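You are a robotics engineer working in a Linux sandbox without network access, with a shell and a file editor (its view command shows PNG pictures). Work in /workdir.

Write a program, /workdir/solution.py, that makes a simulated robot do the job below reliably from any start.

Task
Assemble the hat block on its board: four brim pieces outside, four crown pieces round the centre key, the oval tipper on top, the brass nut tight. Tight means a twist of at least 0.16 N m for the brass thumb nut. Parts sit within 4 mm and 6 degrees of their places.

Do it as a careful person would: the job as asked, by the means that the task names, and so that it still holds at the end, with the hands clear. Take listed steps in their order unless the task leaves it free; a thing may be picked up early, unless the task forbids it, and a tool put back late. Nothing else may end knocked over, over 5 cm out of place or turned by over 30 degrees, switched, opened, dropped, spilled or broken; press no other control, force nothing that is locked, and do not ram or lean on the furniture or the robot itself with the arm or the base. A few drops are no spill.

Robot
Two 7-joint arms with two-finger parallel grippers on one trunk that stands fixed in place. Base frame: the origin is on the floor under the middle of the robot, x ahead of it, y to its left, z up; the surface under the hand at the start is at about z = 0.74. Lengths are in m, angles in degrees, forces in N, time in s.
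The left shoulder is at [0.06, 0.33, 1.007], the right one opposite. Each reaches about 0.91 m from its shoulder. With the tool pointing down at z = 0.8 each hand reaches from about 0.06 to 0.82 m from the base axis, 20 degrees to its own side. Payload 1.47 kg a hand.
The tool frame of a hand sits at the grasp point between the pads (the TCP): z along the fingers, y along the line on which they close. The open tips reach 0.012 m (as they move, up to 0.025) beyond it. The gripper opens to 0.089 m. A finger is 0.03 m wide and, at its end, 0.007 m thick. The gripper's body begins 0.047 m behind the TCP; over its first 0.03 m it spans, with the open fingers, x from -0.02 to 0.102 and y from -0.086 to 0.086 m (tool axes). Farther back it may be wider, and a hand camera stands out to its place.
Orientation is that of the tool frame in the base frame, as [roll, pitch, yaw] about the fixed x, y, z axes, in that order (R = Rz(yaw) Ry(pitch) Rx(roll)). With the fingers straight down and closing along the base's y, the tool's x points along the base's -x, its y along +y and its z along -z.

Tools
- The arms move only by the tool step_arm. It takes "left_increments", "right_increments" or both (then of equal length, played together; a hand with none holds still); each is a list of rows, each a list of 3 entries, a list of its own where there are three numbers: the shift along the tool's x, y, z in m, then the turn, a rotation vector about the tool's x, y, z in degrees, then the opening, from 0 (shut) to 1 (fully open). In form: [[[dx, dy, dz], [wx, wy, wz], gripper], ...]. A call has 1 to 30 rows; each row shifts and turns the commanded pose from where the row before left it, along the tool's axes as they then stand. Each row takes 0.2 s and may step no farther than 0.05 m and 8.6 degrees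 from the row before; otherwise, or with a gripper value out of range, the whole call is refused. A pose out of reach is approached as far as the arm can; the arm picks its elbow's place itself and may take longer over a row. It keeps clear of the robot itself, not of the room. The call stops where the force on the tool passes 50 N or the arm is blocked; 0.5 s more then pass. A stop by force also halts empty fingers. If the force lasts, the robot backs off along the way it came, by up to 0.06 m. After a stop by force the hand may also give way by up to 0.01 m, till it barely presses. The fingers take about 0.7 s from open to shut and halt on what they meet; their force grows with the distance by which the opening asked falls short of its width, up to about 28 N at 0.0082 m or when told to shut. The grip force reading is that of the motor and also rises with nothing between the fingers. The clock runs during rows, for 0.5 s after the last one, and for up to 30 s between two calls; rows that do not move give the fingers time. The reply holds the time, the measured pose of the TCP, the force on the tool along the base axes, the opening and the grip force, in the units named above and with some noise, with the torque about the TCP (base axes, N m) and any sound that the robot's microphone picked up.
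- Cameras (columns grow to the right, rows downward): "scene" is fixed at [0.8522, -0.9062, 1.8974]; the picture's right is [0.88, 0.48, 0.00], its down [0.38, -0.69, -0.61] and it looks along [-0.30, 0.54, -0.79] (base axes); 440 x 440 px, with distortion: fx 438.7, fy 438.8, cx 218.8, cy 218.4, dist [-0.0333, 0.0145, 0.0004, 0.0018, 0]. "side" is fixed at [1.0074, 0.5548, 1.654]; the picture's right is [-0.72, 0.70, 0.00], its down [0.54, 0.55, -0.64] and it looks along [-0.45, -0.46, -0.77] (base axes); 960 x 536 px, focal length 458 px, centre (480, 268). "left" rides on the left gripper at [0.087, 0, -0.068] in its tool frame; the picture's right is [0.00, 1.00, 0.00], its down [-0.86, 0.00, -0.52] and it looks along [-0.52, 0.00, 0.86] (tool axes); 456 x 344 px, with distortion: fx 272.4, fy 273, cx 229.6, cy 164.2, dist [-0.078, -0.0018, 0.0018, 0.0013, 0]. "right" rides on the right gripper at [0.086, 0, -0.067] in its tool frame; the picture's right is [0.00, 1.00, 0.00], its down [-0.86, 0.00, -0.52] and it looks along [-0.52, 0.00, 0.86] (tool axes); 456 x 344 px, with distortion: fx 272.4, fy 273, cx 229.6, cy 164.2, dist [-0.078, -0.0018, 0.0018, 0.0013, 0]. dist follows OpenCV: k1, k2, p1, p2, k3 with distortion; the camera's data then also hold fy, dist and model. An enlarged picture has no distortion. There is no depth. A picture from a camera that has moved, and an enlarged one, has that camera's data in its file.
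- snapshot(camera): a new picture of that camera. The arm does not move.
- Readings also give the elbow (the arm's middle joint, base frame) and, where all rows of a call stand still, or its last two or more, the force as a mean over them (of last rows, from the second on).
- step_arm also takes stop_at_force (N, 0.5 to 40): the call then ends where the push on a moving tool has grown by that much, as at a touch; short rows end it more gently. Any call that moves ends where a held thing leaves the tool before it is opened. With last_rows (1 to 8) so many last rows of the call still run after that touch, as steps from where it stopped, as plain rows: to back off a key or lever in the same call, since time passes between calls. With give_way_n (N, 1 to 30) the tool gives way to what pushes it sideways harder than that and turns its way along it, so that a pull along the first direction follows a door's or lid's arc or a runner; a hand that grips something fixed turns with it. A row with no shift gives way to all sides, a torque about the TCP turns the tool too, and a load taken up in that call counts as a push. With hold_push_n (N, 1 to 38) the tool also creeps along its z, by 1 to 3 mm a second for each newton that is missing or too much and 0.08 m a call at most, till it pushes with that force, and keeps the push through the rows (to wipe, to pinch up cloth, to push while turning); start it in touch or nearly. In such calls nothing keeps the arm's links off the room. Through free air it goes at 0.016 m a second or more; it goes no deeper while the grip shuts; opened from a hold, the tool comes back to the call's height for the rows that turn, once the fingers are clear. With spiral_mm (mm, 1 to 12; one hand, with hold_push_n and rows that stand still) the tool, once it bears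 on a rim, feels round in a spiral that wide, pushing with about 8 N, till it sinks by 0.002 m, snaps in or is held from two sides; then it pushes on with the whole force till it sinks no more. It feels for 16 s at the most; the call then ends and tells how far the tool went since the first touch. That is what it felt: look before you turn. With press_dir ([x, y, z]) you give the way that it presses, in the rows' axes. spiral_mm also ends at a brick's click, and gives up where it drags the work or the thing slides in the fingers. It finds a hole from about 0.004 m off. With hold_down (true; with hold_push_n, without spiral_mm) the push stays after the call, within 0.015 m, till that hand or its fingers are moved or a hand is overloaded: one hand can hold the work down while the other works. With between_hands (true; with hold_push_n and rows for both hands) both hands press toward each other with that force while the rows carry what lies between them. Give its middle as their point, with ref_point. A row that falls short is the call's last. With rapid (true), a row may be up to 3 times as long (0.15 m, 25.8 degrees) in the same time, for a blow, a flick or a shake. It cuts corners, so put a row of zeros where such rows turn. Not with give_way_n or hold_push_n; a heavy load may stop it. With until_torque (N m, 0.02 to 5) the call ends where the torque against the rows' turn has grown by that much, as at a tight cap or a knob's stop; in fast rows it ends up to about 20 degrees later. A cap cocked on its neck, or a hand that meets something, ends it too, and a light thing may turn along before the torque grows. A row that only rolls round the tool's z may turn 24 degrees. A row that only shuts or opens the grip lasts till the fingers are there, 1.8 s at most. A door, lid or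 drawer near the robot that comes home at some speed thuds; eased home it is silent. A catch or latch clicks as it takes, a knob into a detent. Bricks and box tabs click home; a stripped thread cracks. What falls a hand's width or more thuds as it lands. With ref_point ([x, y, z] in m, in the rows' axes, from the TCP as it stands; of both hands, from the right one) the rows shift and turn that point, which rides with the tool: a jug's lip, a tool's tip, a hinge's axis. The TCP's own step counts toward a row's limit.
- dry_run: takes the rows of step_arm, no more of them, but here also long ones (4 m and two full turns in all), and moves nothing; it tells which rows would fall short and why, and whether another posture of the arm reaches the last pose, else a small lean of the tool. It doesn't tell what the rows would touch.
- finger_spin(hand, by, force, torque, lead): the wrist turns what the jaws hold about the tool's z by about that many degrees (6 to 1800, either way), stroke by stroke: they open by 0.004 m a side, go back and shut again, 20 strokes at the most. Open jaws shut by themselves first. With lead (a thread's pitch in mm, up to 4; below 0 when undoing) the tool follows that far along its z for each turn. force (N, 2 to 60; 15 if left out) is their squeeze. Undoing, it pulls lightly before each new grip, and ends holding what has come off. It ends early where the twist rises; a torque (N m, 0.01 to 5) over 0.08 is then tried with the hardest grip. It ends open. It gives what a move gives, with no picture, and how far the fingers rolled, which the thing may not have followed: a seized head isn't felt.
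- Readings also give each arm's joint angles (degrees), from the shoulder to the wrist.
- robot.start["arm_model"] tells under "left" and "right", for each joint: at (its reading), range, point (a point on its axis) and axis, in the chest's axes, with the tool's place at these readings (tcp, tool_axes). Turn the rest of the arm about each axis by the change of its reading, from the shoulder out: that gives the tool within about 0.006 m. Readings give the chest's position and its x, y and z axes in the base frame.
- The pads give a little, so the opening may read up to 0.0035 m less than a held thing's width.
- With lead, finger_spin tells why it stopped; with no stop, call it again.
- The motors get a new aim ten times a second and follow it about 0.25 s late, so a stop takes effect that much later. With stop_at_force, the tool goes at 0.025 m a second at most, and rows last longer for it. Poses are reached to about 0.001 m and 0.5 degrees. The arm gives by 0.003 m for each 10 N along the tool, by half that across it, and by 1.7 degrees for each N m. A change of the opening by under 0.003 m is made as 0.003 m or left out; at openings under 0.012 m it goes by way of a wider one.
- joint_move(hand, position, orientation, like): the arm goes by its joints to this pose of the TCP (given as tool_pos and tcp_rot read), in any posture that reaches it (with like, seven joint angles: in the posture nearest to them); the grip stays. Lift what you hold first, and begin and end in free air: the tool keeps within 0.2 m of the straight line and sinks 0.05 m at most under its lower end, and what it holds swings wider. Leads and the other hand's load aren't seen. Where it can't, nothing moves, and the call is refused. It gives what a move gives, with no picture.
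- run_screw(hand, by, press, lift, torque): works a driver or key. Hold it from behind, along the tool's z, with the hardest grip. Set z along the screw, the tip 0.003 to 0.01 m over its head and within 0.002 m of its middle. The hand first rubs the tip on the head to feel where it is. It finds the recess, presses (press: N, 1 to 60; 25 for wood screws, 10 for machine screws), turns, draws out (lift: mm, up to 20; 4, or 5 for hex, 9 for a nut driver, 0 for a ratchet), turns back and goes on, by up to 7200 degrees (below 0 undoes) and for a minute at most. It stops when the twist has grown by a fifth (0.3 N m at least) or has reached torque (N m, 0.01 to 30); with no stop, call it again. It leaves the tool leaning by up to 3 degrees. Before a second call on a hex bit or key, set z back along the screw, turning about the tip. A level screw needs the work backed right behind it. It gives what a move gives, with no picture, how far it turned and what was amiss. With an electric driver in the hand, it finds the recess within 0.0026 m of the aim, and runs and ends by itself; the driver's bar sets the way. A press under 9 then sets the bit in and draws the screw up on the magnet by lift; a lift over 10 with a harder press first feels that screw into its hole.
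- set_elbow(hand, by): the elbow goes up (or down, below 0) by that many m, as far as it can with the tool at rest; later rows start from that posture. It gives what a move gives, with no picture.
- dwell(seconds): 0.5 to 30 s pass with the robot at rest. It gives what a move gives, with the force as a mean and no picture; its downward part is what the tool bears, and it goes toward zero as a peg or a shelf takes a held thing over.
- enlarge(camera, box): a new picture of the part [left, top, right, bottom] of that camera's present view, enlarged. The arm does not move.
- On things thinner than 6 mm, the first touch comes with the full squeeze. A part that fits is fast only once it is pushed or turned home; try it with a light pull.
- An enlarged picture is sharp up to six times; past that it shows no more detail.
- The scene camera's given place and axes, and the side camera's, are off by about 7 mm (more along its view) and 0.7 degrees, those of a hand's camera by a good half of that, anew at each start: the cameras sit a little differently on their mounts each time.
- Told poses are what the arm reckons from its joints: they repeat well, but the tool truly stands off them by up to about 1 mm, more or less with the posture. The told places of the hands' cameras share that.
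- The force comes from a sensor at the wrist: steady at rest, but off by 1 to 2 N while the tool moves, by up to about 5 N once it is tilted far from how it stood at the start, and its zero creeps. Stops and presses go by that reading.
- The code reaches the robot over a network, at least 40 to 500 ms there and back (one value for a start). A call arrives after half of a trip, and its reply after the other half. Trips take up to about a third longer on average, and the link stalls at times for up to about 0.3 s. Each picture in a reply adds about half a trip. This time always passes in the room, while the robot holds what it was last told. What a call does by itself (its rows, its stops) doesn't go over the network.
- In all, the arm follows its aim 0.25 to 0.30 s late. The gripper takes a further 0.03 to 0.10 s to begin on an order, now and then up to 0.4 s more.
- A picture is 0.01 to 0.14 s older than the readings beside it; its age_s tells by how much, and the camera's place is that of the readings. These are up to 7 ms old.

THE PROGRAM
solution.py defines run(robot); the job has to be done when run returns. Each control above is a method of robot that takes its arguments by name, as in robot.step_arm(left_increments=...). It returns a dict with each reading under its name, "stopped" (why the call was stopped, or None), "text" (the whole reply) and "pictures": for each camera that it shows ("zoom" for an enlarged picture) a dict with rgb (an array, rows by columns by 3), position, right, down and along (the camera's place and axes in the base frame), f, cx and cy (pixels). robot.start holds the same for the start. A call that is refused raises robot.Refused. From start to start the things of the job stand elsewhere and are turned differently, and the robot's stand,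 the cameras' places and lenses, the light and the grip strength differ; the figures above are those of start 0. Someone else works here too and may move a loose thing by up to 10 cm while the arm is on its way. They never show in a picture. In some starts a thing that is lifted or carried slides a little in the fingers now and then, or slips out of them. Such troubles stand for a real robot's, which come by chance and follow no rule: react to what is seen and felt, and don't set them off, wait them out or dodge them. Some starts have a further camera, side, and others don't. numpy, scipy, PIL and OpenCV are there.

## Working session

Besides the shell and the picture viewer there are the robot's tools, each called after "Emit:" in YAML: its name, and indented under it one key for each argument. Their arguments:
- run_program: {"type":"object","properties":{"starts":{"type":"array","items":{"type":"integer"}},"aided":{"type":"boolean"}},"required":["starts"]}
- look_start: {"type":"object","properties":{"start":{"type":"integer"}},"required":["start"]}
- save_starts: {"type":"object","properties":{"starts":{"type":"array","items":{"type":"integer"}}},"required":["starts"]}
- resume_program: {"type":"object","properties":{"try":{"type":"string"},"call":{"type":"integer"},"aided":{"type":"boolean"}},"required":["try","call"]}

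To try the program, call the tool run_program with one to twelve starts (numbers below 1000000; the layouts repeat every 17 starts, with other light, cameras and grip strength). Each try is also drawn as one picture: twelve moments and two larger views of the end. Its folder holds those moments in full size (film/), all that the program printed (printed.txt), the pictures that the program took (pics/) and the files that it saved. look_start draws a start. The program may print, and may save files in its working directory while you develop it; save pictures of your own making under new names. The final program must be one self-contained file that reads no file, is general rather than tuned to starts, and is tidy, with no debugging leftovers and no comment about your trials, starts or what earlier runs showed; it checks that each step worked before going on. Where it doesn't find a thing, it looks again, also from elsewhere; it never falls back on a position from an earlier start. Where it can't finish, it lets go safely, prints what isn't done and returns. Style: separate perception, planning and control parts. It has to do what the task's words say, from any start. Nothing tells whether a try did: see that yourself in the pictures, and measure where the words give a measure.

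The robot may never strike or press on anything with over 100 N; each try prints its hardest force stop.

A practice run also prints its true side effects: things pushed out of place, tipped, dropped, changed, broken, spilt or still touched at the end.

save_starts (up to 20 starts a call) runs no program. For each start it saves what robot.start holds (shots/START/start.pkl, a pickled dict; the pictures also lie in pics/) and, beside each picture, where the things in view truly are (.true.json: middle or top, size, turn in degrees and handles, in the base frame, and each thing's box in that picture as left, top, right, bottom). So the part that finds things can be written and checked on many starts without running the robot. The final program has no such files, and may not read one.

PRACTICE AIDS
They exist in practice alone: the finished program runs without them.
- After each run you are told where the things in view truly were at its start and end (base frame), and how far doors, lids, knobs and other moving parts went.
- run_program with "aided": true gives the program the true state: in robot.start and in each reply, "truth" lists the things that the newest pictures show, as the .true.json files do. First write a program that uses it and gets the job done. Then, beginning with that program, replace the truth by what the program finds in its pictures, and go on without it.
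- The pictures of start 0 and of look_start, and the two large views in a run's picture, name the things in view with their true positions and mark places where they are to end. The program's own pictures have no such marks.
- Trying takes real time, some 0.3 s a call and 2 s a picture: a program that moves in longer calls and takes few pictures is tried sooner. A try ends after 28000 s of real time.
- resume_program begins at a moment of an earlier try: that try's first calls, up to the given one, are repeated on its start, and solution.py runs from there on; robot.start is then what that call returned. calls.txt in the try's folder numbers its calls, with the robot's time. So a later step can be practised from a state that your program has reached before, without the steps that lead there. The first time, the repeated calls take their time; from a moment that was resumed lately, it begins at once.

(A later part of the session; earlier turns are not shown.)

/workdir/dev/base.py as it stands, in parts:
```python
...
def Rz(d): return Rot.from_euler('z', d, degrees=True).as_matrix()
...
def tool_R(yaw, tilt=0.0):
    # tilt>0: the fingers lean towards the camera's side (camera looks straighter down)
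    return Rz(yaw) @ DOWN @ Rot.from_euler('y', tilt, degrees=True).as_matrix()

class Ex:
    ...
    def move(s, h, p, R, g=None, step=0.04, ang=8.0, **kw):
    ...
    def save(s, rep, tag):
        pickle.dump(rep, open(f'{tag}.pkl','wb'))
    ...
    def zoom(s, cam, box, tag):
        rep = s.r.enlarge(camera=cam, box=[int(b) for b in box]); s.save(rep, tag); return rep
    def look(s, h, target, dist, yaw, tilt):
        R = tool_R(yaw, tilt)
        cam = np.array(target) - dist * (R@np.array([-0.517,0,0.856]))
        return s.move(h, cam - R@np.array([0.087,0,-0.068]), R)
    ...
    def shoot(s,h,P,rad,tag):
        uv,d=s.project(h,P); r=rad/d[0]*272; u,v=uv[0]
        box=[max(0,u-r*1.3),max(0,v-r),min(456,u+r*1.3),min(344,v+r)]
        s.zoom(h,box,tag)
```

Emit:
run_program:
  starts: [0]

```text
start 0: the program ran to its end; ended at 145 s after 103 calls; force stops 0; side effects: none; picture: runs/004_start0/film.png
truly, at the start (base frame, m): block board middle [0.48, 0.046, 0.817], turned -90.0 degrees; long brim piece middle [0.367, 0.357, 0.751], turned -91.0 degrees; long brim piece middle [0.491, 0.375, 0.751], turned 95.0 degrees; short brim piece middle [0.781, 0.25, 0.751], turned -97.0 degrees; short brim piece middle [0.753, 0.477, 0.751], turned -47.0 degrees; short crown piece middle [0.412, -0.235, 0.79], turned -83.0 degrees; short crown piece middle [0.35, -0.347, 0.79], turned 151.0 degrees; long crown piece middle [0.556, -0.203, 0.79], turned -13.0 degrees; long crown piece middle [0.631, -0.454, 0.79], turned 15.0 degrees; centre key block middle [0.332, -0.469, 0.798], turned -177.0 degrees; oval tipper middle [0.335, -0.199, 0.75], turned 90.0 degrees; brass thumb nut middle [0.43, -0.391, 0.75], turned -8.0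 degrees; blocked hat middle [0.81, 0.05, 0.792], turned -90.0 degrees
truly, at the end (base frame, m): block board middle [0.48, 0.046, 0.817], turned -90.0 degrees; long brim piece middle [0.367, 0.357, 0.751], turned -91.0 degrees; long brim piece middle [0.491, 0.375, 0.751], turned 95.0 degrees; short brim piece middle [0.781, 0.25, 0.751], turned -97.0 degrees; short brim piece middle [0.753, 0.477, 0.751], turned -47.0 degrees; short crown piece middle [0.412, -0.235, 0.79], turned -83.0 degrees; short crown piece middle [0.35, -0.347, 0.79], turned 151.0 degrees; long crown piece middle [0.556, -0.203, 0.79], turned -13.0 degrees; long crown piece middle [0.631, -0.454, 0.79], turned 15.0 degrees; centre key block middle [0.332, -0.469, 0.798], turned -177.0 degrees; oval tipper middle [0.335, -0.199, 0.75], turned 90.0 degrees; brass thumb nut middle [0.43, -0.391, 0.75], turned -8.0 degrees
332  -0.5033  0.9978] err [0.6 0.3 0.7] 0.41 t 76.6 pics [] q [-42.0, -35.5, 12.9, 144.2, -1.4, 65.3, 59.0]
move right [ 0.35   -0.3813  0.9878] err [ 0.3  0.6 -0.8] 0.5 t 79.6 pics [] q [-34.7, -41.8, 26.5, 146.6, 7.6, 69.8, 73.8]
move right [ 0.631  -0.4883  0.9878] err [ 0.1 -1.   1.3] 0.28 t 82.5 pics [] q [-36.7, 24.7, 31.6, 85.1, -23.4, 73.6, 89.3]
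move right [ 0.335  -0.2333  0.9478] err [-1.1 -0.4 -1.2] 0.28 t 86.2 pics [] q [-20.1, -42.4, 40.3, 148.5, 17.2, 69.2, 95.1]
move right [ 0.43   -0.4253  0.9478] err [ 1.6  1.9 -0.3] 0.39 t 89.7 pics [] q [-39.1, -19.3, 28.2, 138.6, -0.9, 56.1, 78.1]
move right [ 0.4185 -0.5189  0.9741] err [ 0.3 -0.4 -0.1] 0.29 t 92.7 pics [] q [-37.5, -4.3, 9.2, 118.9, 1.1, 75.5, 1.1]
move right [ 0.4365 -0.3969  0.9641] err [-0.3 -1.4  0.5] 0.24 t 96.3 pics [] q [-29.5, -9.0, 16.6, 125.2, 5.6, 73.3, 14.6]
move right [ 0.7175 -0.5039  0.9641] err [-30.6  11.3  -0.7] 0.33 t 99.8 pics [] q [-18.5, 60.0, 13.0, 24.9, -8.5, 105.0, 17.6]
move right [ 0.4215 -0.2489  0.9241] err [-0.1 -0.3  0.4] 0.43 t 103.6 pics [] q [-12.4, -11.2, 20.6, 134.2, 11.0, 64.3, 32.2]
move right [ 0.5165 -0.4409  0.9241] err [ 0.9  1.4 -0.9] 0.36 t 107.1 pics [] q [-22.7, 10.3, 8.5, 110.4, 1.4, 69.4, 15.4]
move right [ 0.3315 -0.4693  1.0007] err [ 0.2 -1.3  0.7] 0.57 t 111.2 pics [] q [-23.8, -42.9, -13.4, 150.3, 9.8, 63.5, -68.6]
move right [ 0.3495 -0.3473  0.9907] err [ 0.3 -0.3 -0.3] 0.22 t 114.2 pics [] q [-16.9, -52.2, 3.5, 158.4, 19.0, 60.5, -51.8]
move right [ 0.6305 -0.4543  0.9907] err [-0.4  0.3  0.3] 0.36 t 118.2 pics [] q [-16.1, 11.1, -1.0, 104.0, 19.0, 52.5, -56.8]
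move right [ 0.3345 -0.1993  0.9507] err [ 0.7 -1.2 -0.9] 0.22 t 122.6 pics [] q [2.2, -53.7, 21.8, 164.9, 28.4, 49.7, -27.1]
move right [ 0.4295 -0.3913  0.9507] err [-1.5  1.2  0.2] 0.22 t 126.1 pics [] q [-12.5, -27.8, -3.1, 150.8, 18.2, 44.2, -57.2]
move right [ 0.332  -0.3691  0.9741] err [ 0.4 -0.9  0.2] 0.33 t 130.1 pics [] q [-5.3, -41.1, 4.1, 151.2, -7.8, 69.5, -89.2]
move right [ 0.35   -0.2471  0.9641] err [-0.6  0.2 -0.2] 0.23 t 133.1 pics [] q [2.5, -32.1, 17.5, 145.5, -0.2, 68.5, -72.8]
move right [ 0.631  -0.3541  0.9641] err [-0.2 -0.7  1. ] 0.22 t 137.0 pics [] q [-6.6, 19.8, 9.3, 92.3, -14.0, 68.9, -82.6]
move right [ 0.335  -0.0991  0.9241] err [ 1.1 -0.1 -0.5] 0.22 t 141.3 pics [] q [10.6, -14.9, 31.8, 136.8, 0.2, 62.8, -49.0]
move right [ 0.43   -0.2911  0.9241] err [-0.9  0.7 -0.1] 0.22 t 144.7 pics [] q [-1.2, -14.7, 12.2, 139.4, -8.3, 57.2, -74.9]
```

```bash
cd /workdir; cat > dev/pk.py <<'EOF'
import sys,pickle,glob
from PIL import Image, ImageDraw
def load(f):
    r=pickle.load(open(f,'rb')); return list(r['pictures'].values())[0]
def mont(run,tags,out,cols,scale=1.0):
    ims=[Image.fromarray(load(f'{run}/{t}.pkl')['rgb']) for t in tags]
    w=int(max(i.width for i in ims)*scale); h=int(max(i.height for i in ims)*scale)
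    W=Image.new('RGB',(w*cols,h*((len(ims)+cols-1)//cols)))
    for k,i in enumerate(ims):
        i=i.resize((int(i.width*scale),int(i.height*scale)),Image.BICUBIC)
        ImageDraw.Draw(i).text((3,3),tags[k],fill=(255,255,0))
        W.paste(i,((k%cols)*w,(k//cols)*h))
    W.save(out)
if __name__=='__main__':
    mont(sys.argv[1],sys.argv[5:],sys.argv[2],int(sys.argv[3]),float(sys.argv[4]))
EOF
python3 dev/pk.py runs/004_start0 m1.png 4 1 lip0_0 lip0_1 lip0_2 lip0_3 lip0_4 lip0_5 tip0 tip2 lb0 lb1 lb2 lb3 sb0 sb1 sb2 board3
python3 dev/pk.py runs/004_start0 m2.png 4 1 key0 key2 keytop0 keytop3 sc0 sc1 sc2 sc4 lc0 lc1 lc2 lc4 tp0 tp3 nut0 nut3
```

```text
(no output)
```

View /workdir/m1.png

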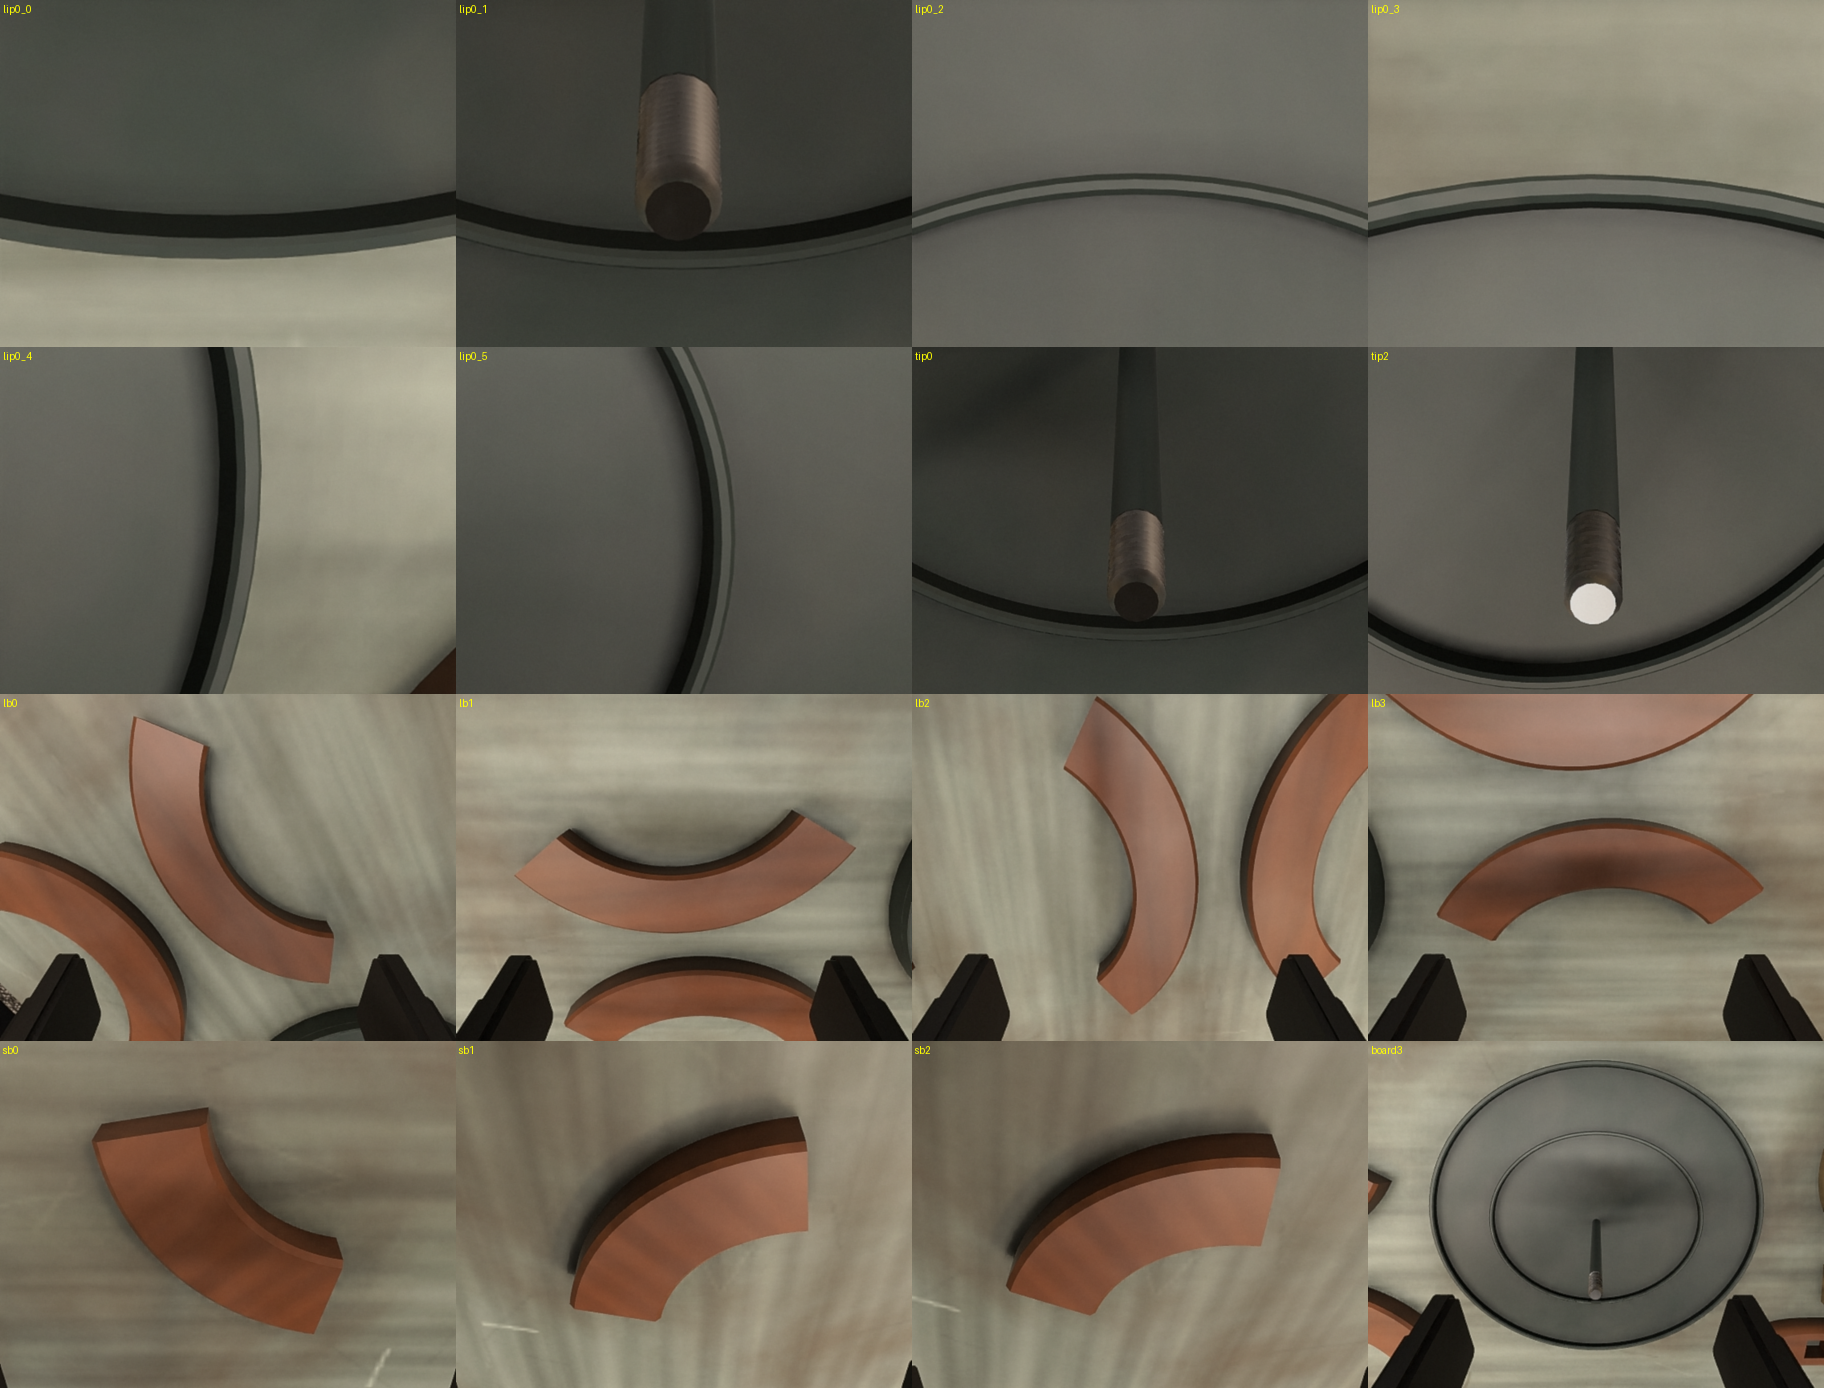

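View /workdir/m2.png

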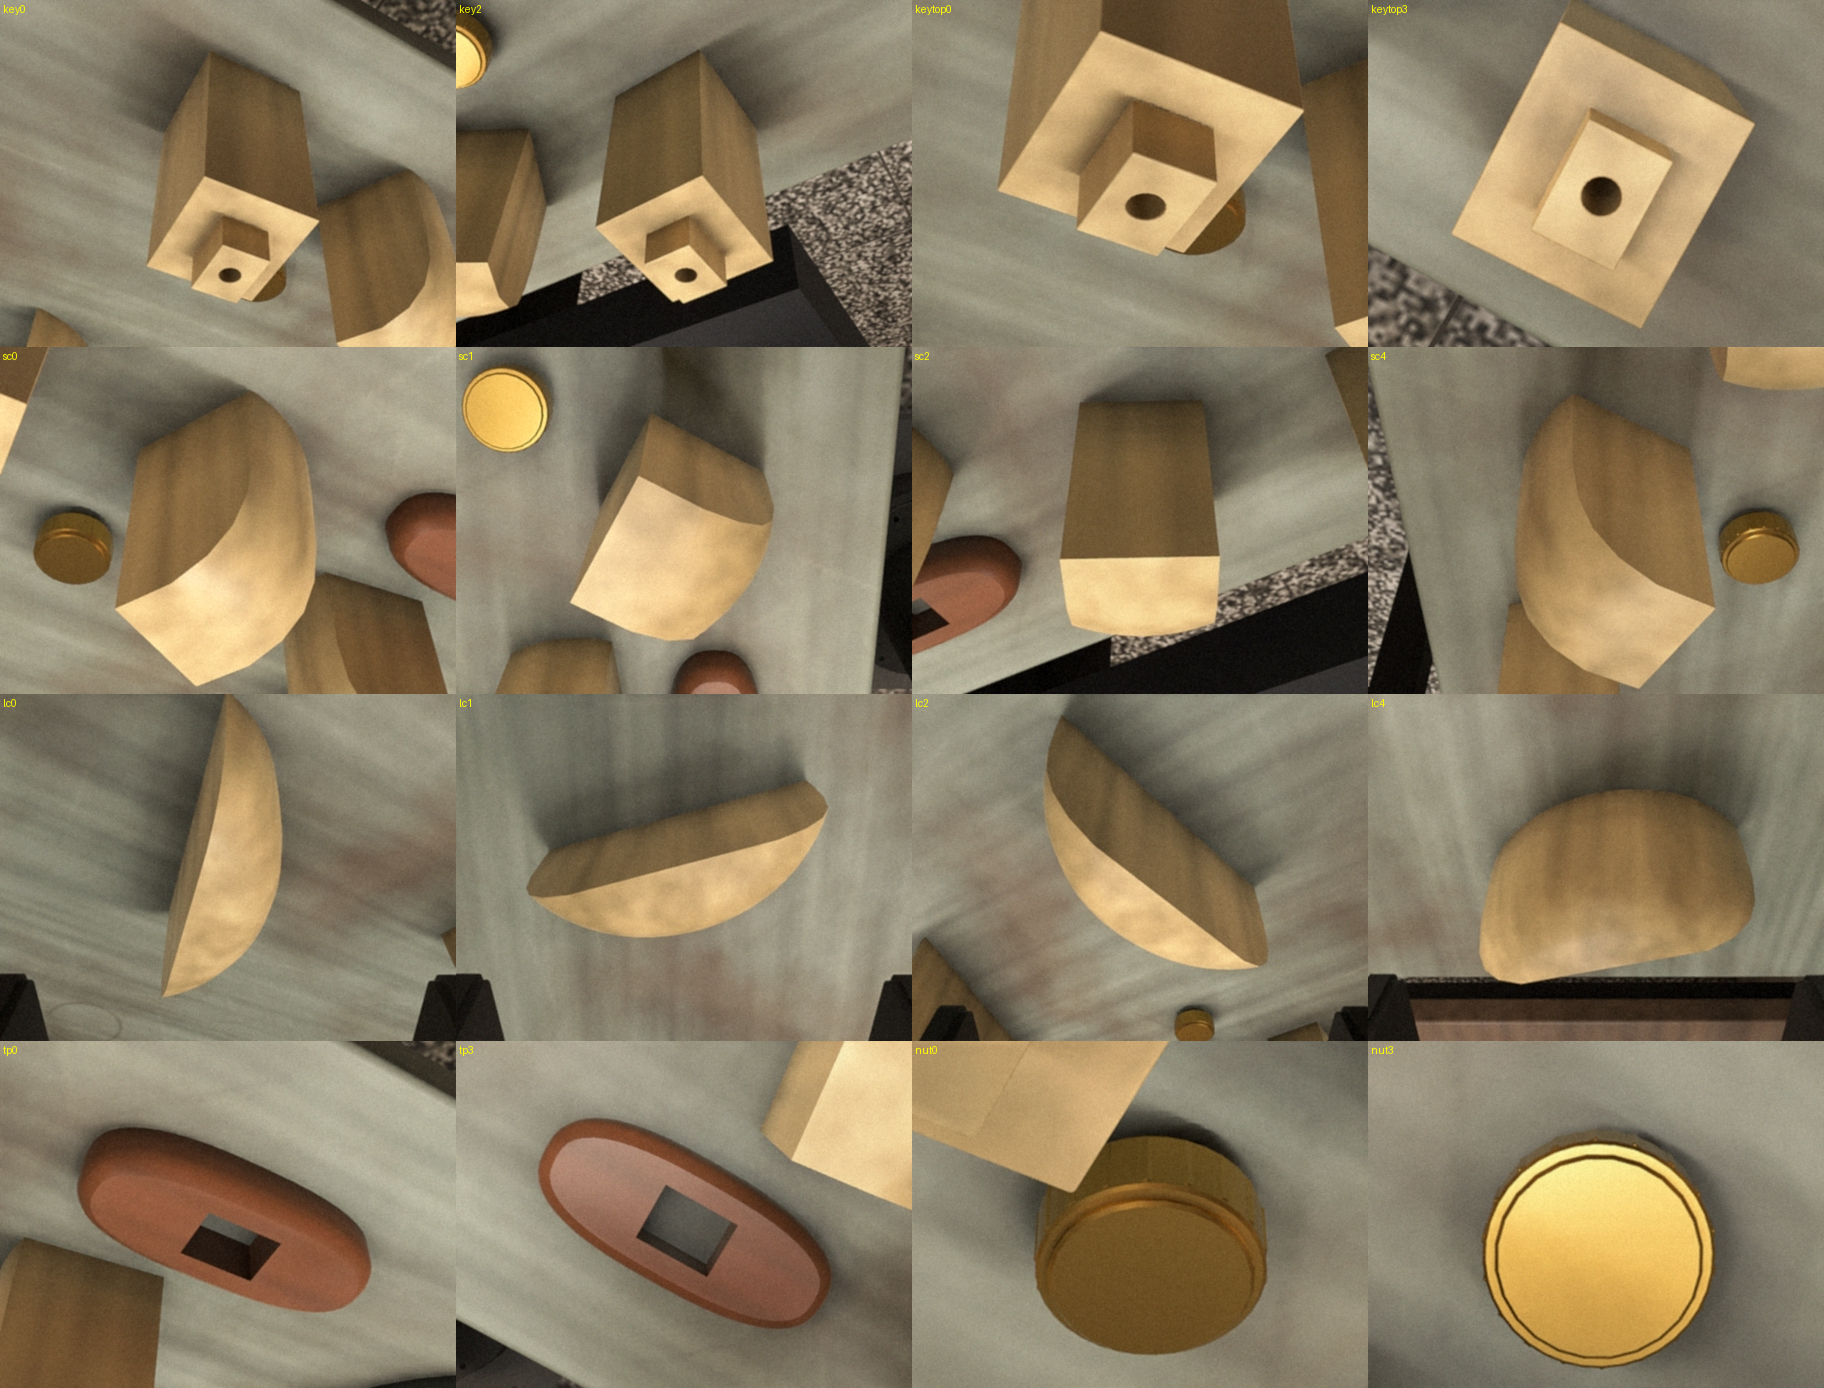

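```bash
cd /workdir; cat > dev/fit0.py <<'EOF'
import numpy as np, cv2, pickle, glob, sys
from scipy.spatial.transform import Rotation as Rot
from scipy.optimize import least_squares
from PIL import Image
def unit(v): return v/np.maximum(np.linalg.norm(v,axis=-1,keepdims=True),1e-12)
def ring(xy,z): return np.c_[xy,np.full(len(xy),z)]
def loft(rings,first=(0,0,-1),last=(0,0,1)):
    P=np.array(rings); Q=np.roll(P,-1,1)
    n=unit(np.cross(Q[1:]-P[:-1],P[1:]-Q[:-1]))
    K,N,_=P.shape
    nn=np.concatenate([np.broadcast_to(first,(1,N,3)),n,np.broadcast_to(last,(1,N,3))])
    A=np.r_[P.reshape(-1,3),P[:-1].reshape(-1,3)]; B=np.r_[Q.reshape(-1,3),P[1:].reshape(-1,3)]
    n1=np.r_[nn[:-1].reshape(-1,3),n.reshape(-1,3)]; n2=np.r_[nn[1:].reshape(-1,3),np.roll(n,1,1).reshape(-1,3)]
    return np.stack([A,B,n1,n2],1)
def ell(a,b,n=72,t0=0,t1=None,e=2):
    t=np.linspace(0,2*np.pi,n,endpoint=False) if t1 is None else np.linspace(t0,t1,n)
    c,s=np.cos(t),np.sin(t)
    return np.c_[a*np.sign(c)*abs(c)**(2/e),b*np.sign(s)*abs(s)**(2/e)]
def rect(a,b): return np.array([[a,b],[-a,b],[-a,-b],[a,-b]])
class Cam:
    def __init__(s,p):
        s.c0=np.array(p['position']); R=np.array([p['right'],p['down'],p['along']]).T
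        u,_,v=np.linalg.svd(R); s.R0=u@v; s.f=np.array([p['f'],p.get('fy',p['f'])]); s.pp=np.array([p['cx'],p['cy']]); s.dist=p.get('dist')
        s.rgb=p['rgb']; s.img=cv2.GaussianBlur(np.log(p['rgb'].astype(np.float32)+12),(0,0),0.8); s.set(np.zeros(9))
    def set(s,d,e=None):
        s.c=s.c0+s.R0@d[:3]; s.R=s.R0@Rot.from_rotvec(d[3:6]).as_matrix(); s.k=1+d[6]; s.off=d[7:9]
        if e is not None: s.c=s.c+e[:3]; s.R=s.R@Rot.from_rotvec(e[3:]).as_matrix()
    def proj(s,P):
        q=(P-s.c)@s.R; x=q[:,:2]/q[:,2:]
        if s.dist is not None:
            k1,k2,p1,p2,_=s.dist; r=(x**2).sum(1); a,b=x.T
            x=x*(1+k1*r+k2*r*r)[:,None]+np.c_[2*p1*a*b+p2*(r+2*a*a),p1*(r+2*b*b)+2*p2*a*b]
        return x*s.f*s.k+s.pp+s.off
def place(E,pose):
    R=Rot.from_euler('z',pose[3]).as_matrix(); W=E@R.T; W[:,:2]+=pose[:3]; return W
def samples(W,cam,step=5,occ=None,crease=22):
    v=cam.c-(W[:,0]+W[:,1])/2; v=unit(v); d1=(W[:,2]*v).sum(1); d2=(W[:,3]*v).sum(1)
    sharp=(W[:,2]*W[:,3]).sum(1)<np.cos(np.radians(crease))
    ok=((d1>0)!=(d2>0))|(sharp&((d1>0)|(d2>0)))
    idx=np.nonzero(ok)[0]; L=np.linalg.norm(cam.proj(W[idx,0])-cam.proj(W[idx,1]),axis=1)
    idx=idx[(L>0.5)&(L<3000)];L=L[(L>0.5)&(L<3000)]
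    cum=np.r_[0,np.cumsum(L)]; at=np.arange(step/2,cum[-1],step); k=np.searchsorted(cum,at)-1
    i=idx[k]; t=(at-cum[k])/L[k]
    P=W[i,0]+(W[i,1]-W[i,0])*t[:,None]; uv=cam.proj(P); T=unit(cam.proj(P+(W[i,1]-W[i,0])*1e-3)-uv)
    h,w=cam.img.shape[:2]; m=(uv[:,0]>4)&(uv[:,0]<w-5)&(uv[:,1]>4)&(uv[:,1]<h-5)
    if occ is not None: m&=~occ(P,cam.c)
    return i[m],t[m],uv[m],T[m]
def search(cam,uv,T,rng):
    N=np.c_[T[:,1],-T[:,0]]; s=np.arange(-rng-1,rng+1.01,0.5)
    prof=0
    for a in(-2,0,2):
        X=(uv[:,None]+s[None,:,None]*N[:,None]+a*T[:,None]).astype(np.float32)
        prof=prof+cv2.remap(cam.img,X[...,0],X[...,1],cv2.INTER_LINEAR,borderMode=cv2.BORDER_REPLICATE)/3
    prof=np.sqrt(np.exp(prof))/5
    g=np.linalg.norm(prof[:,2:]-prof[:,:-2],axis=2); s=s[1:-1]
    pk=(g[:,1:-1]>=g[:,:-2])&(g[:,1:-1]>g[:,2:])&(g[:,1:-1]>0.03)
    sc=np.where(pk,np.minimum(g[:,1:-1],0.2)**.7*np.exp(-.5*(s[1:-1]/(rng*.5))**2),0); k=sc.argmax(1); r=np.arange(len(k))
    ok=sc[r,k]>0; a,b,c=g[r,k],g[r,k+1],g[r,k+2]
    off=s[k+1]+0.25*(a-c)/np.minimum(a-2*b+c,-1e-9)
    return ok,uv+off[:,None]*N,N
def draw(cam,W,occ=None,sc=2):
    im=cv2.resize(cam.rgb,None,fx=sc,fy=sc,interpolation=cv2.INTER_CUBIC)
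    _,_,uv,_=samples(W,cam,4,occ)
    for u in uv: cv2.circle(im,tuple(np.round(((u+.5)*sc-.5)*8).astype(int)),6,(0,255,255),-1,cv2.LINE_AA,3)
    return im
def load(run,tag): return Cam(list(pickle.load(open(f'{run}/{tag}.pkl','rb'))['pictures'].values())[0])
def grid(ims,cols,out):
    h=max(i.shape[0] for i in ims);w=max(i.shape[1] for i in ims); G=np.zeros((h*((len(ims)+cols-1)//cols),w*cols,3),np.uint8)
    for k,i in enumerate(ims): G[k//cols*h:k//cols*h+i.shape[0],k%cols*w:k%cols*w+i.shape[1]]=i
    Image.fromarray(G).save(out)
def tri(cams,uvs):
    A=np.zeros((3,3));b=np.zeros(3)
    for c,uv in zip(cams,uvs):
        d=unit(c.R@np.r_[(np.array(uv)-c.pp-c.off)/c.f/c.k,1]); M=np.eye(3)-np.outer(d,d);A+=M;b+=M@c.c
    return np.linalg.solve(A,b)
def bundle(par,free,objs,views,ranges,prior={},verbose=True):
    """par: dict name->value; objs: name->(builder(par)->E, pose(par), occluder); views: list of (cam,[obj names])"""
    keys=list(free); 
    def apply(x,wob):
        p=dict(par); p.update(zip(keys,x))
        d=np.array([p['cx'],p['cy'],p['cz'],p['rx'],p['ry'],p['rz'],p['k'],p['ou'],p['ov']])*[1e-3,1e-3,1e-3,1e-3,1e-3,1e-3,1e-3,1,1]
        for j,(c,_) in enumerate(views): c.set(d,np.r_[wob[j]*1e-3,0,0,0])
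        return p,{n:place(o[0](p)*np.array([1e-3,1e-3,1,1])[:,None],np.array(o[1](p))*[1e-3,1e-3,1e-3,np.pi/180]) for n,o in objs.items()}
    x=np.array([par[k] for k in keys],float); wob=np.zeros((len(views),3)); nk=len(keys)
    for rng in ranges:
        p,W=apply(x,wob); cor=[]
        for j,(c,names) in enumerate(views):
            for n in names:
                i,t,uv,T=samples(W[n],c,5,objs[n][2](p) if objs[n][2] else None)
                if len(i)==0: continue
                r=max(2.5,rng*1e-3*c.f[0]/np.linalg.norm(W[n][i,0]-c.c,axis=1).mean())
                ok,q,N=search(c,uv,T,r); cor.append((j,n,i[ok],t[ok],q[ok],N[ok],r))
        def res(x,wob):
            p,W=apply(x,wob); out=[]
            for j,n,i,t,q,N,r in cor:
                w=W[n]; P=w[i,0]+(w[i,1]-w[i,0])*t[:,None]; out.append(((views[j][0].proj(P)-q)*N).sum(1))
            return np.concatenate(out)
        sc=np.concatenate([np.full(len(c[2]),c[6]) for c in cor]); vj=np.concatenate([np.full(len(c[2]),c[0]) for c in cor])
        r0=res(x,wob); J=np.zeros((len(r0),nk+wob.size))
        for k in range(nk):
            y=x.copy(); y[k]+=1e-3; J[:,k]=(res(y,wob)-r0)/1e-3
        for a in range(3):
            w2=wob.copy(); w2[:,a]+=1e-3; J[np.arange(len(r0)),nk+vj*3+a]=(res(x,w2)-r0)/1e-3
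        dx=np.zeros(J.shape[1]); pw=np.r_[[1/prior.get(k,3.0)**2 for k in keys],np.full(wob.size,1/0.08**2)]
        cur=np.r_[np.zeros(nk),wob.ravel()]
        for it in range(8):
            r=r0+J@dx; w=1/(1+(r/(sc*.22))**2)**2/(sc*.3)**2
            dx=-np.linalg.solve(J.T@(J*w[:,None])+np.diag(pw),J.T@(w*r0)+pw*cur)
        x=x+dx[:nk]; wob=wob+dx[nk:].reshape(-1,3)
    p,W=apply(x,wob); r=res(x,wob)
    if verbose: print('n',len(r),'med',np.median(abs(r)).round(3),'inl',(abs(r)<1).mean().round(3),'wob',wob.std(0).round(2),abs(wob).max().round(2)); print({k:round(float(p[k]),2) for k in keys})
    return p,W
CAM0=dict(cx=0,cy=0,cz=0,rx=0,ry=0,rz=0,k=0,ou=0,ov=0)
EOF
cat > dev/g1.py <<'EOF'
from fit0 import *
run='../runs/004_start0'
def lip(a,b,w,z0,z1,c,zo=None):
    zo=z0 if zo is None else zo
    e=lambda d,z: ring(ell(a+d,b+d,96),z)
    return [e(w,zo),e(w,z1-c),e(w-c,z1),e(c,z1),e(0,z1-c),e(0,z0)]
def board(p):
    r=lip(p['ao'],p['bo'],p['wo'],p['zt'],p['zo'],p['co'],0)+lip(p['ai'],p['bi'],p['wi'],p['zt'],p['zi'],p['ci'])
    return loft(r)
def rod(p):
    c=lambda r,z: ring(ell(r,r,24),z)
    return np.r_[loft([c(p['rs'],p['zt']+5),c(p['rs'],p['zth'])],first=(0,0,1))[48:],loft([c(p['rt'],p['zth']),c(p['rt'],p['ztop']-p['ct']),c(p['rt']-p['ct'],p['ztop'])])]
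def occb(p):
    def f(P,c):
        d=unit(c-P); X=(P[:,None]+d[:,None]*np.linspace(.001,.03,20)[None,:,None])*1e3-[p['bx'],p['by'],p['bz']]
        X=X@Rot.from_euler('z',p['byaw'],degrees=True).as_matrix(); x,y,z=X.transpose(2,0,1)
        ins=lambda a,b:(x/a)**2+(y/b)**2<1
        m=ins(p['ao']+p['wo']-.3,p['bo']+p['wo']-.3)&((z<p['zt']-.3)|(~ins(p['ao']+.3,p['bo']+.3)&(z<p['zo']-p['co'])))
        m|=ins(p['ai']+p['wi']-.3,p['bi']+p['wi']-.3)&~ins(p['ai']+.3,p['bi']+.3)&(z<p['zi']-p['ci'])
        return m.any(1)
    return f
if __name__=='__main__':
    tips=[load(run,f'tip{k}') for k in range(5)]
    par=dict(CAM0,bx=480,by=46,bz=740,byaw=-90,ao=154.5,bo=138.5,wo=4,zt=16,zo=24,co=.8,ai=98,bi=82,wi=3,zi=22,ci=.8,rs=4,rt=4,zth=135,ztop=154,ct=.8)
    pose=lambda p:(p['bx'],p['by'],p['bz'],p['byaw'])
    objs=dict(b=(board,pose,occb),r=(rod,pose,None))
    views=[(load(run,f'board{k}'),['b','r']) for k in range(5)]
    cam=['cx','cy','cz','rx','ry','rz']
    p,W=bundle(par,cam+['bx','by','byaw','ai','bi'],objs,views,[8,6,5,4,3,2,2])
    views+=[(t,['r']) for t in tips]
    p,W=bundle(p,cam+['bx','by','byaw','ai','bi','rs','rt','zth'],objs,views,[3,2,2,1])
    views+=[(load(run,f'lip{k}_{j}'),['b']) for k in(0,3) for j in range(6)]
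    p,W=bundle(p,cam+['bx','by','byaw','ao','bo','zt','zo','ai','bi','zi','rs','rt','zth'],objs,views,[3,2,2,1.5,1,1])
    p,W=bundle(p,cam+['bx','by','byaw','ao','bo','wo','zt','zo','co','ai','bi','wi','zi','ci','rs','rt','zth','ct','ou','ov'],objs,views,[1,1,.7,.5,.5])
    pickle.dump(p,open('pb.pkl','wb'))
    grid([draw(views[k][0],np.r_[W['b'],W['r']],occb(p),1.3) for k in(0,5,10,11,12,13,14,15,17)],3,'../m1.png')
EOF
cd dev; time python3 g1.py
```

```text
n 7797 med 0.73 inl 0.647 wob [0.03 0.02 0.02] 0.04
{'cx': 1.79, 'cy': -5.49, 'cz': 3.68, 'rx': -1.49, 'ry': -1.78, 'rz': -1.33, 'bx': 479.96, 'by': 47.37, 'byaw': -89.68, 'ai': 98.79, 'bi': 82.27}
n 8705 med 0.67 inl 0.661 wob [0.04 0.05 0.02] 0.08
{'cx': 0.81, 'cy': -6.09, 'cz': 4.81, 'rx': -1.81, 'ry': 2.1, 'rz': -1.3, 'bx': 479.95, 'by': 47.45, 'byaw': -89.45, 'ai': 98.88, 'bi': 82.43, 'rs': 3.93, 'rt': 3.98, 'zth': 135.22}
n 12759 med 0.676 inl 0.632 wob [0.09 0.05 0.04] 0.24
{'cx': 0.51, 'cy': -8.67, 'cz': 8.22, 'rx': -20.86, 'ry': 3.18, 'rz': -3.76, 'bx': 479.89, 'by': 47.48, 'byaw': -89.38, 'ao': 146.35, 'bo': 131.2, 'zt': 30.36, 'zo': 38.3, 'ai': 94.88, 'bi': 78.79, 'zi': 33.19, 'rs': 3.83, 'rt': 3.89, 'zth': 135.78}
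n 12007 med 0.396 inl 0.778 wob [0.12 0.06 0.04] 0.33
{'cx': 0.09, 'cy': -9.39, 'cz': 8.88, 'rx': -25.21, 'ry': 4.0, 'rz': -8.41, 'bx': 479.9, 'by': 47.49, 'byaw': -89.22, 'ao': 144.82, 'bo': 129.87, 'wo': 3.49, 'zt': 33.39, 'zo': 40.44, 'co': 0.0, 'ai': 94.13, 'bi': 78.34, 'wi': 3.02, 'zi': 35.16, 'ci': 0.53, 'rs': 3.83, 'rt': 3.93, 'zth': 136.26, 'ct': 1.09, 'ou': -0.4, 'ov': -0.02}
real	0m5.396s
user	0m7.443s
sys	0m0.212s
```

View /workdir/m1.png

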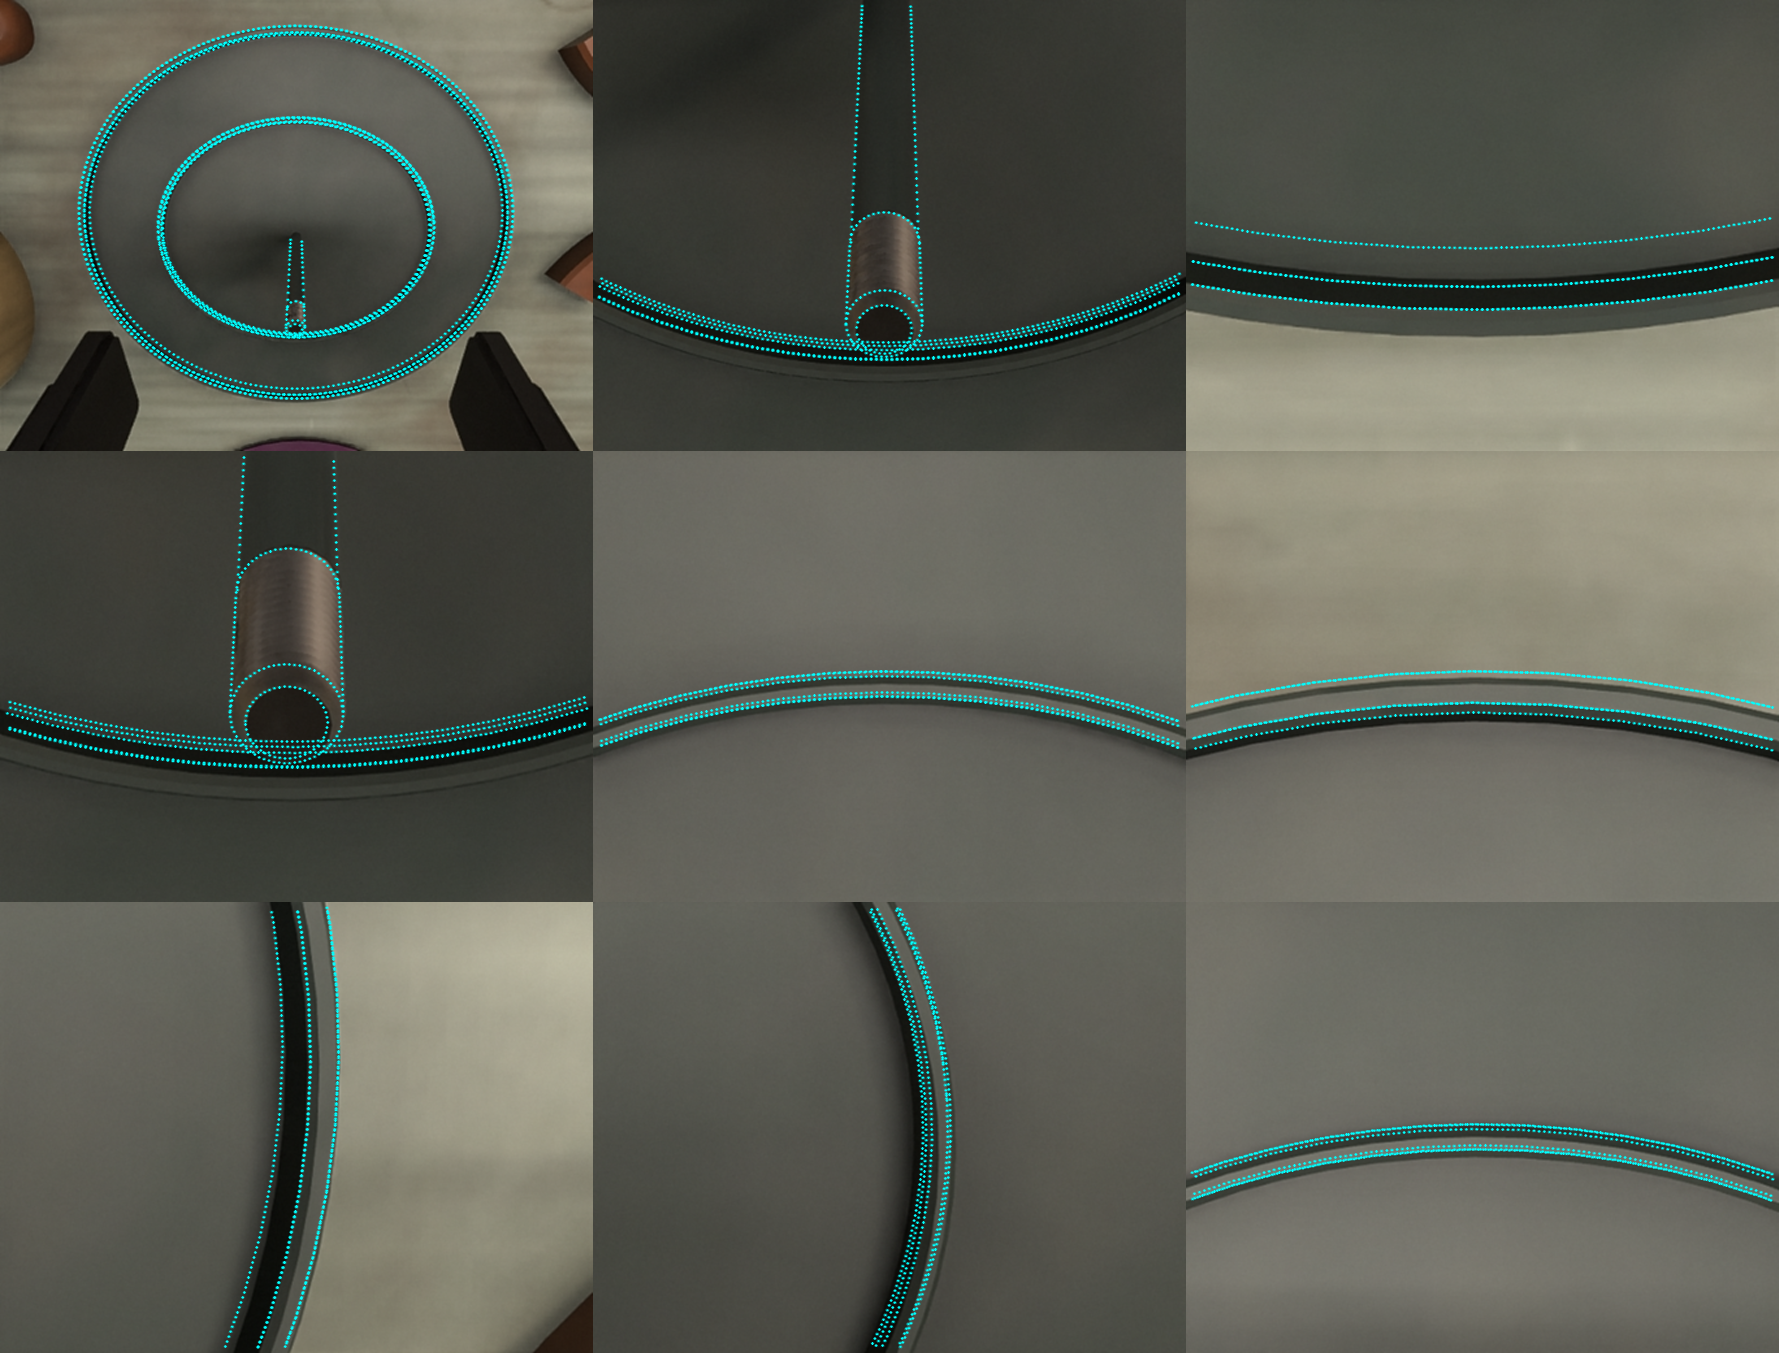

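```bash
cd /workdir; cat dev/base.py > solution.py; cat >> solution.py <<'EOF'

def run(robot):
    e = Ex(robot)
    e.move('right',[0.35,-0.45,1.08],tool_R(30))
    B=np.array([0.48,0.046,0.76])
    V=[(0,0,0,0.40,25),(20,0.06,0,0.28,35),(60,0,0.06,0.36,-15),(100,-0.05,0,0.33,5),(150,0,-0.05,0.30,31),(190,0,0.0,0.33,-10),(250,0.03,0.03,0.42,10),(290,0,0,0.36,-20)]
    def sess(h):
        for k,(yaw,dx,dy,d,t) in enumerate(V):
            e.look(h,B+[dx,dy,0],d,yaw+(20 if h=='right' else 0),t)
            e.shoot(h,B,0.165,f'{h}_b{k}')
            e.shoot(h,[0.48,0.046,0.885],0.03,f'{h}_t{k}')
            if k in (2,5,7):
                for j,a in enumerate((0,180)):
                    for i,r in enumerate((0.088,0.148)):
                        e.shoot(h,B+Rz(yaw+a)@[r,0,0],0.03,f'{h}_l{k}_{j}{i}')
    sess('left')
    for k,(yaw,t,d) in enumerate([(270,-25,0.3),(200,30,0.35),(120,-20,0.33),(40,-25,0.3)]):
        e.look('left',[0.491,0.375,0.75],d,yaw,t); e.shoot('left',[0.491,0.375,0.75],0.13,f'lb{k}')
    for k,(yaw,t,d) in enumerate([(40,-25,0.3),(0,-5,0.22)]):
        e.look('left',[0.753,0.477,0.75],d,yaw,t); e.shoot('left',[0.753,0.477,0.75],0.08,f'sb{k}')
    e.move('left',[0.35,0.45,1.08],tool_R(40))
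    sess('right')
    e.move('right',[0.45,-0.3,1.05],tool_R(180))
    e.move('right',[0.45,-0.12,1.15],tool_R(90,-55))
    e.move('left',[0.45,0.16,1.1],tool_R(90))
    for k,(yaw,g) in enumerate([(90,1),(90,0.62),(90,0.25),(180,0.25),(180,0.62),(180,1),(270,0.62)]):
        e.move('left',[0.45,0.16,1.1],tool_R(yaw),g); robot.dwell(seconds=1); e.move('left',[0.45,0.16,1.1],tool_R(yaw),g)
        e.save(e.last,f'gs{k}')
        e.shoot('right',[0.45,0.16,1.16],0.11,f'g{k}')
        if k<3: e.zoom('left',[0,172,456,344],f'own{k}')
EOF
```

```text
(no output)
```

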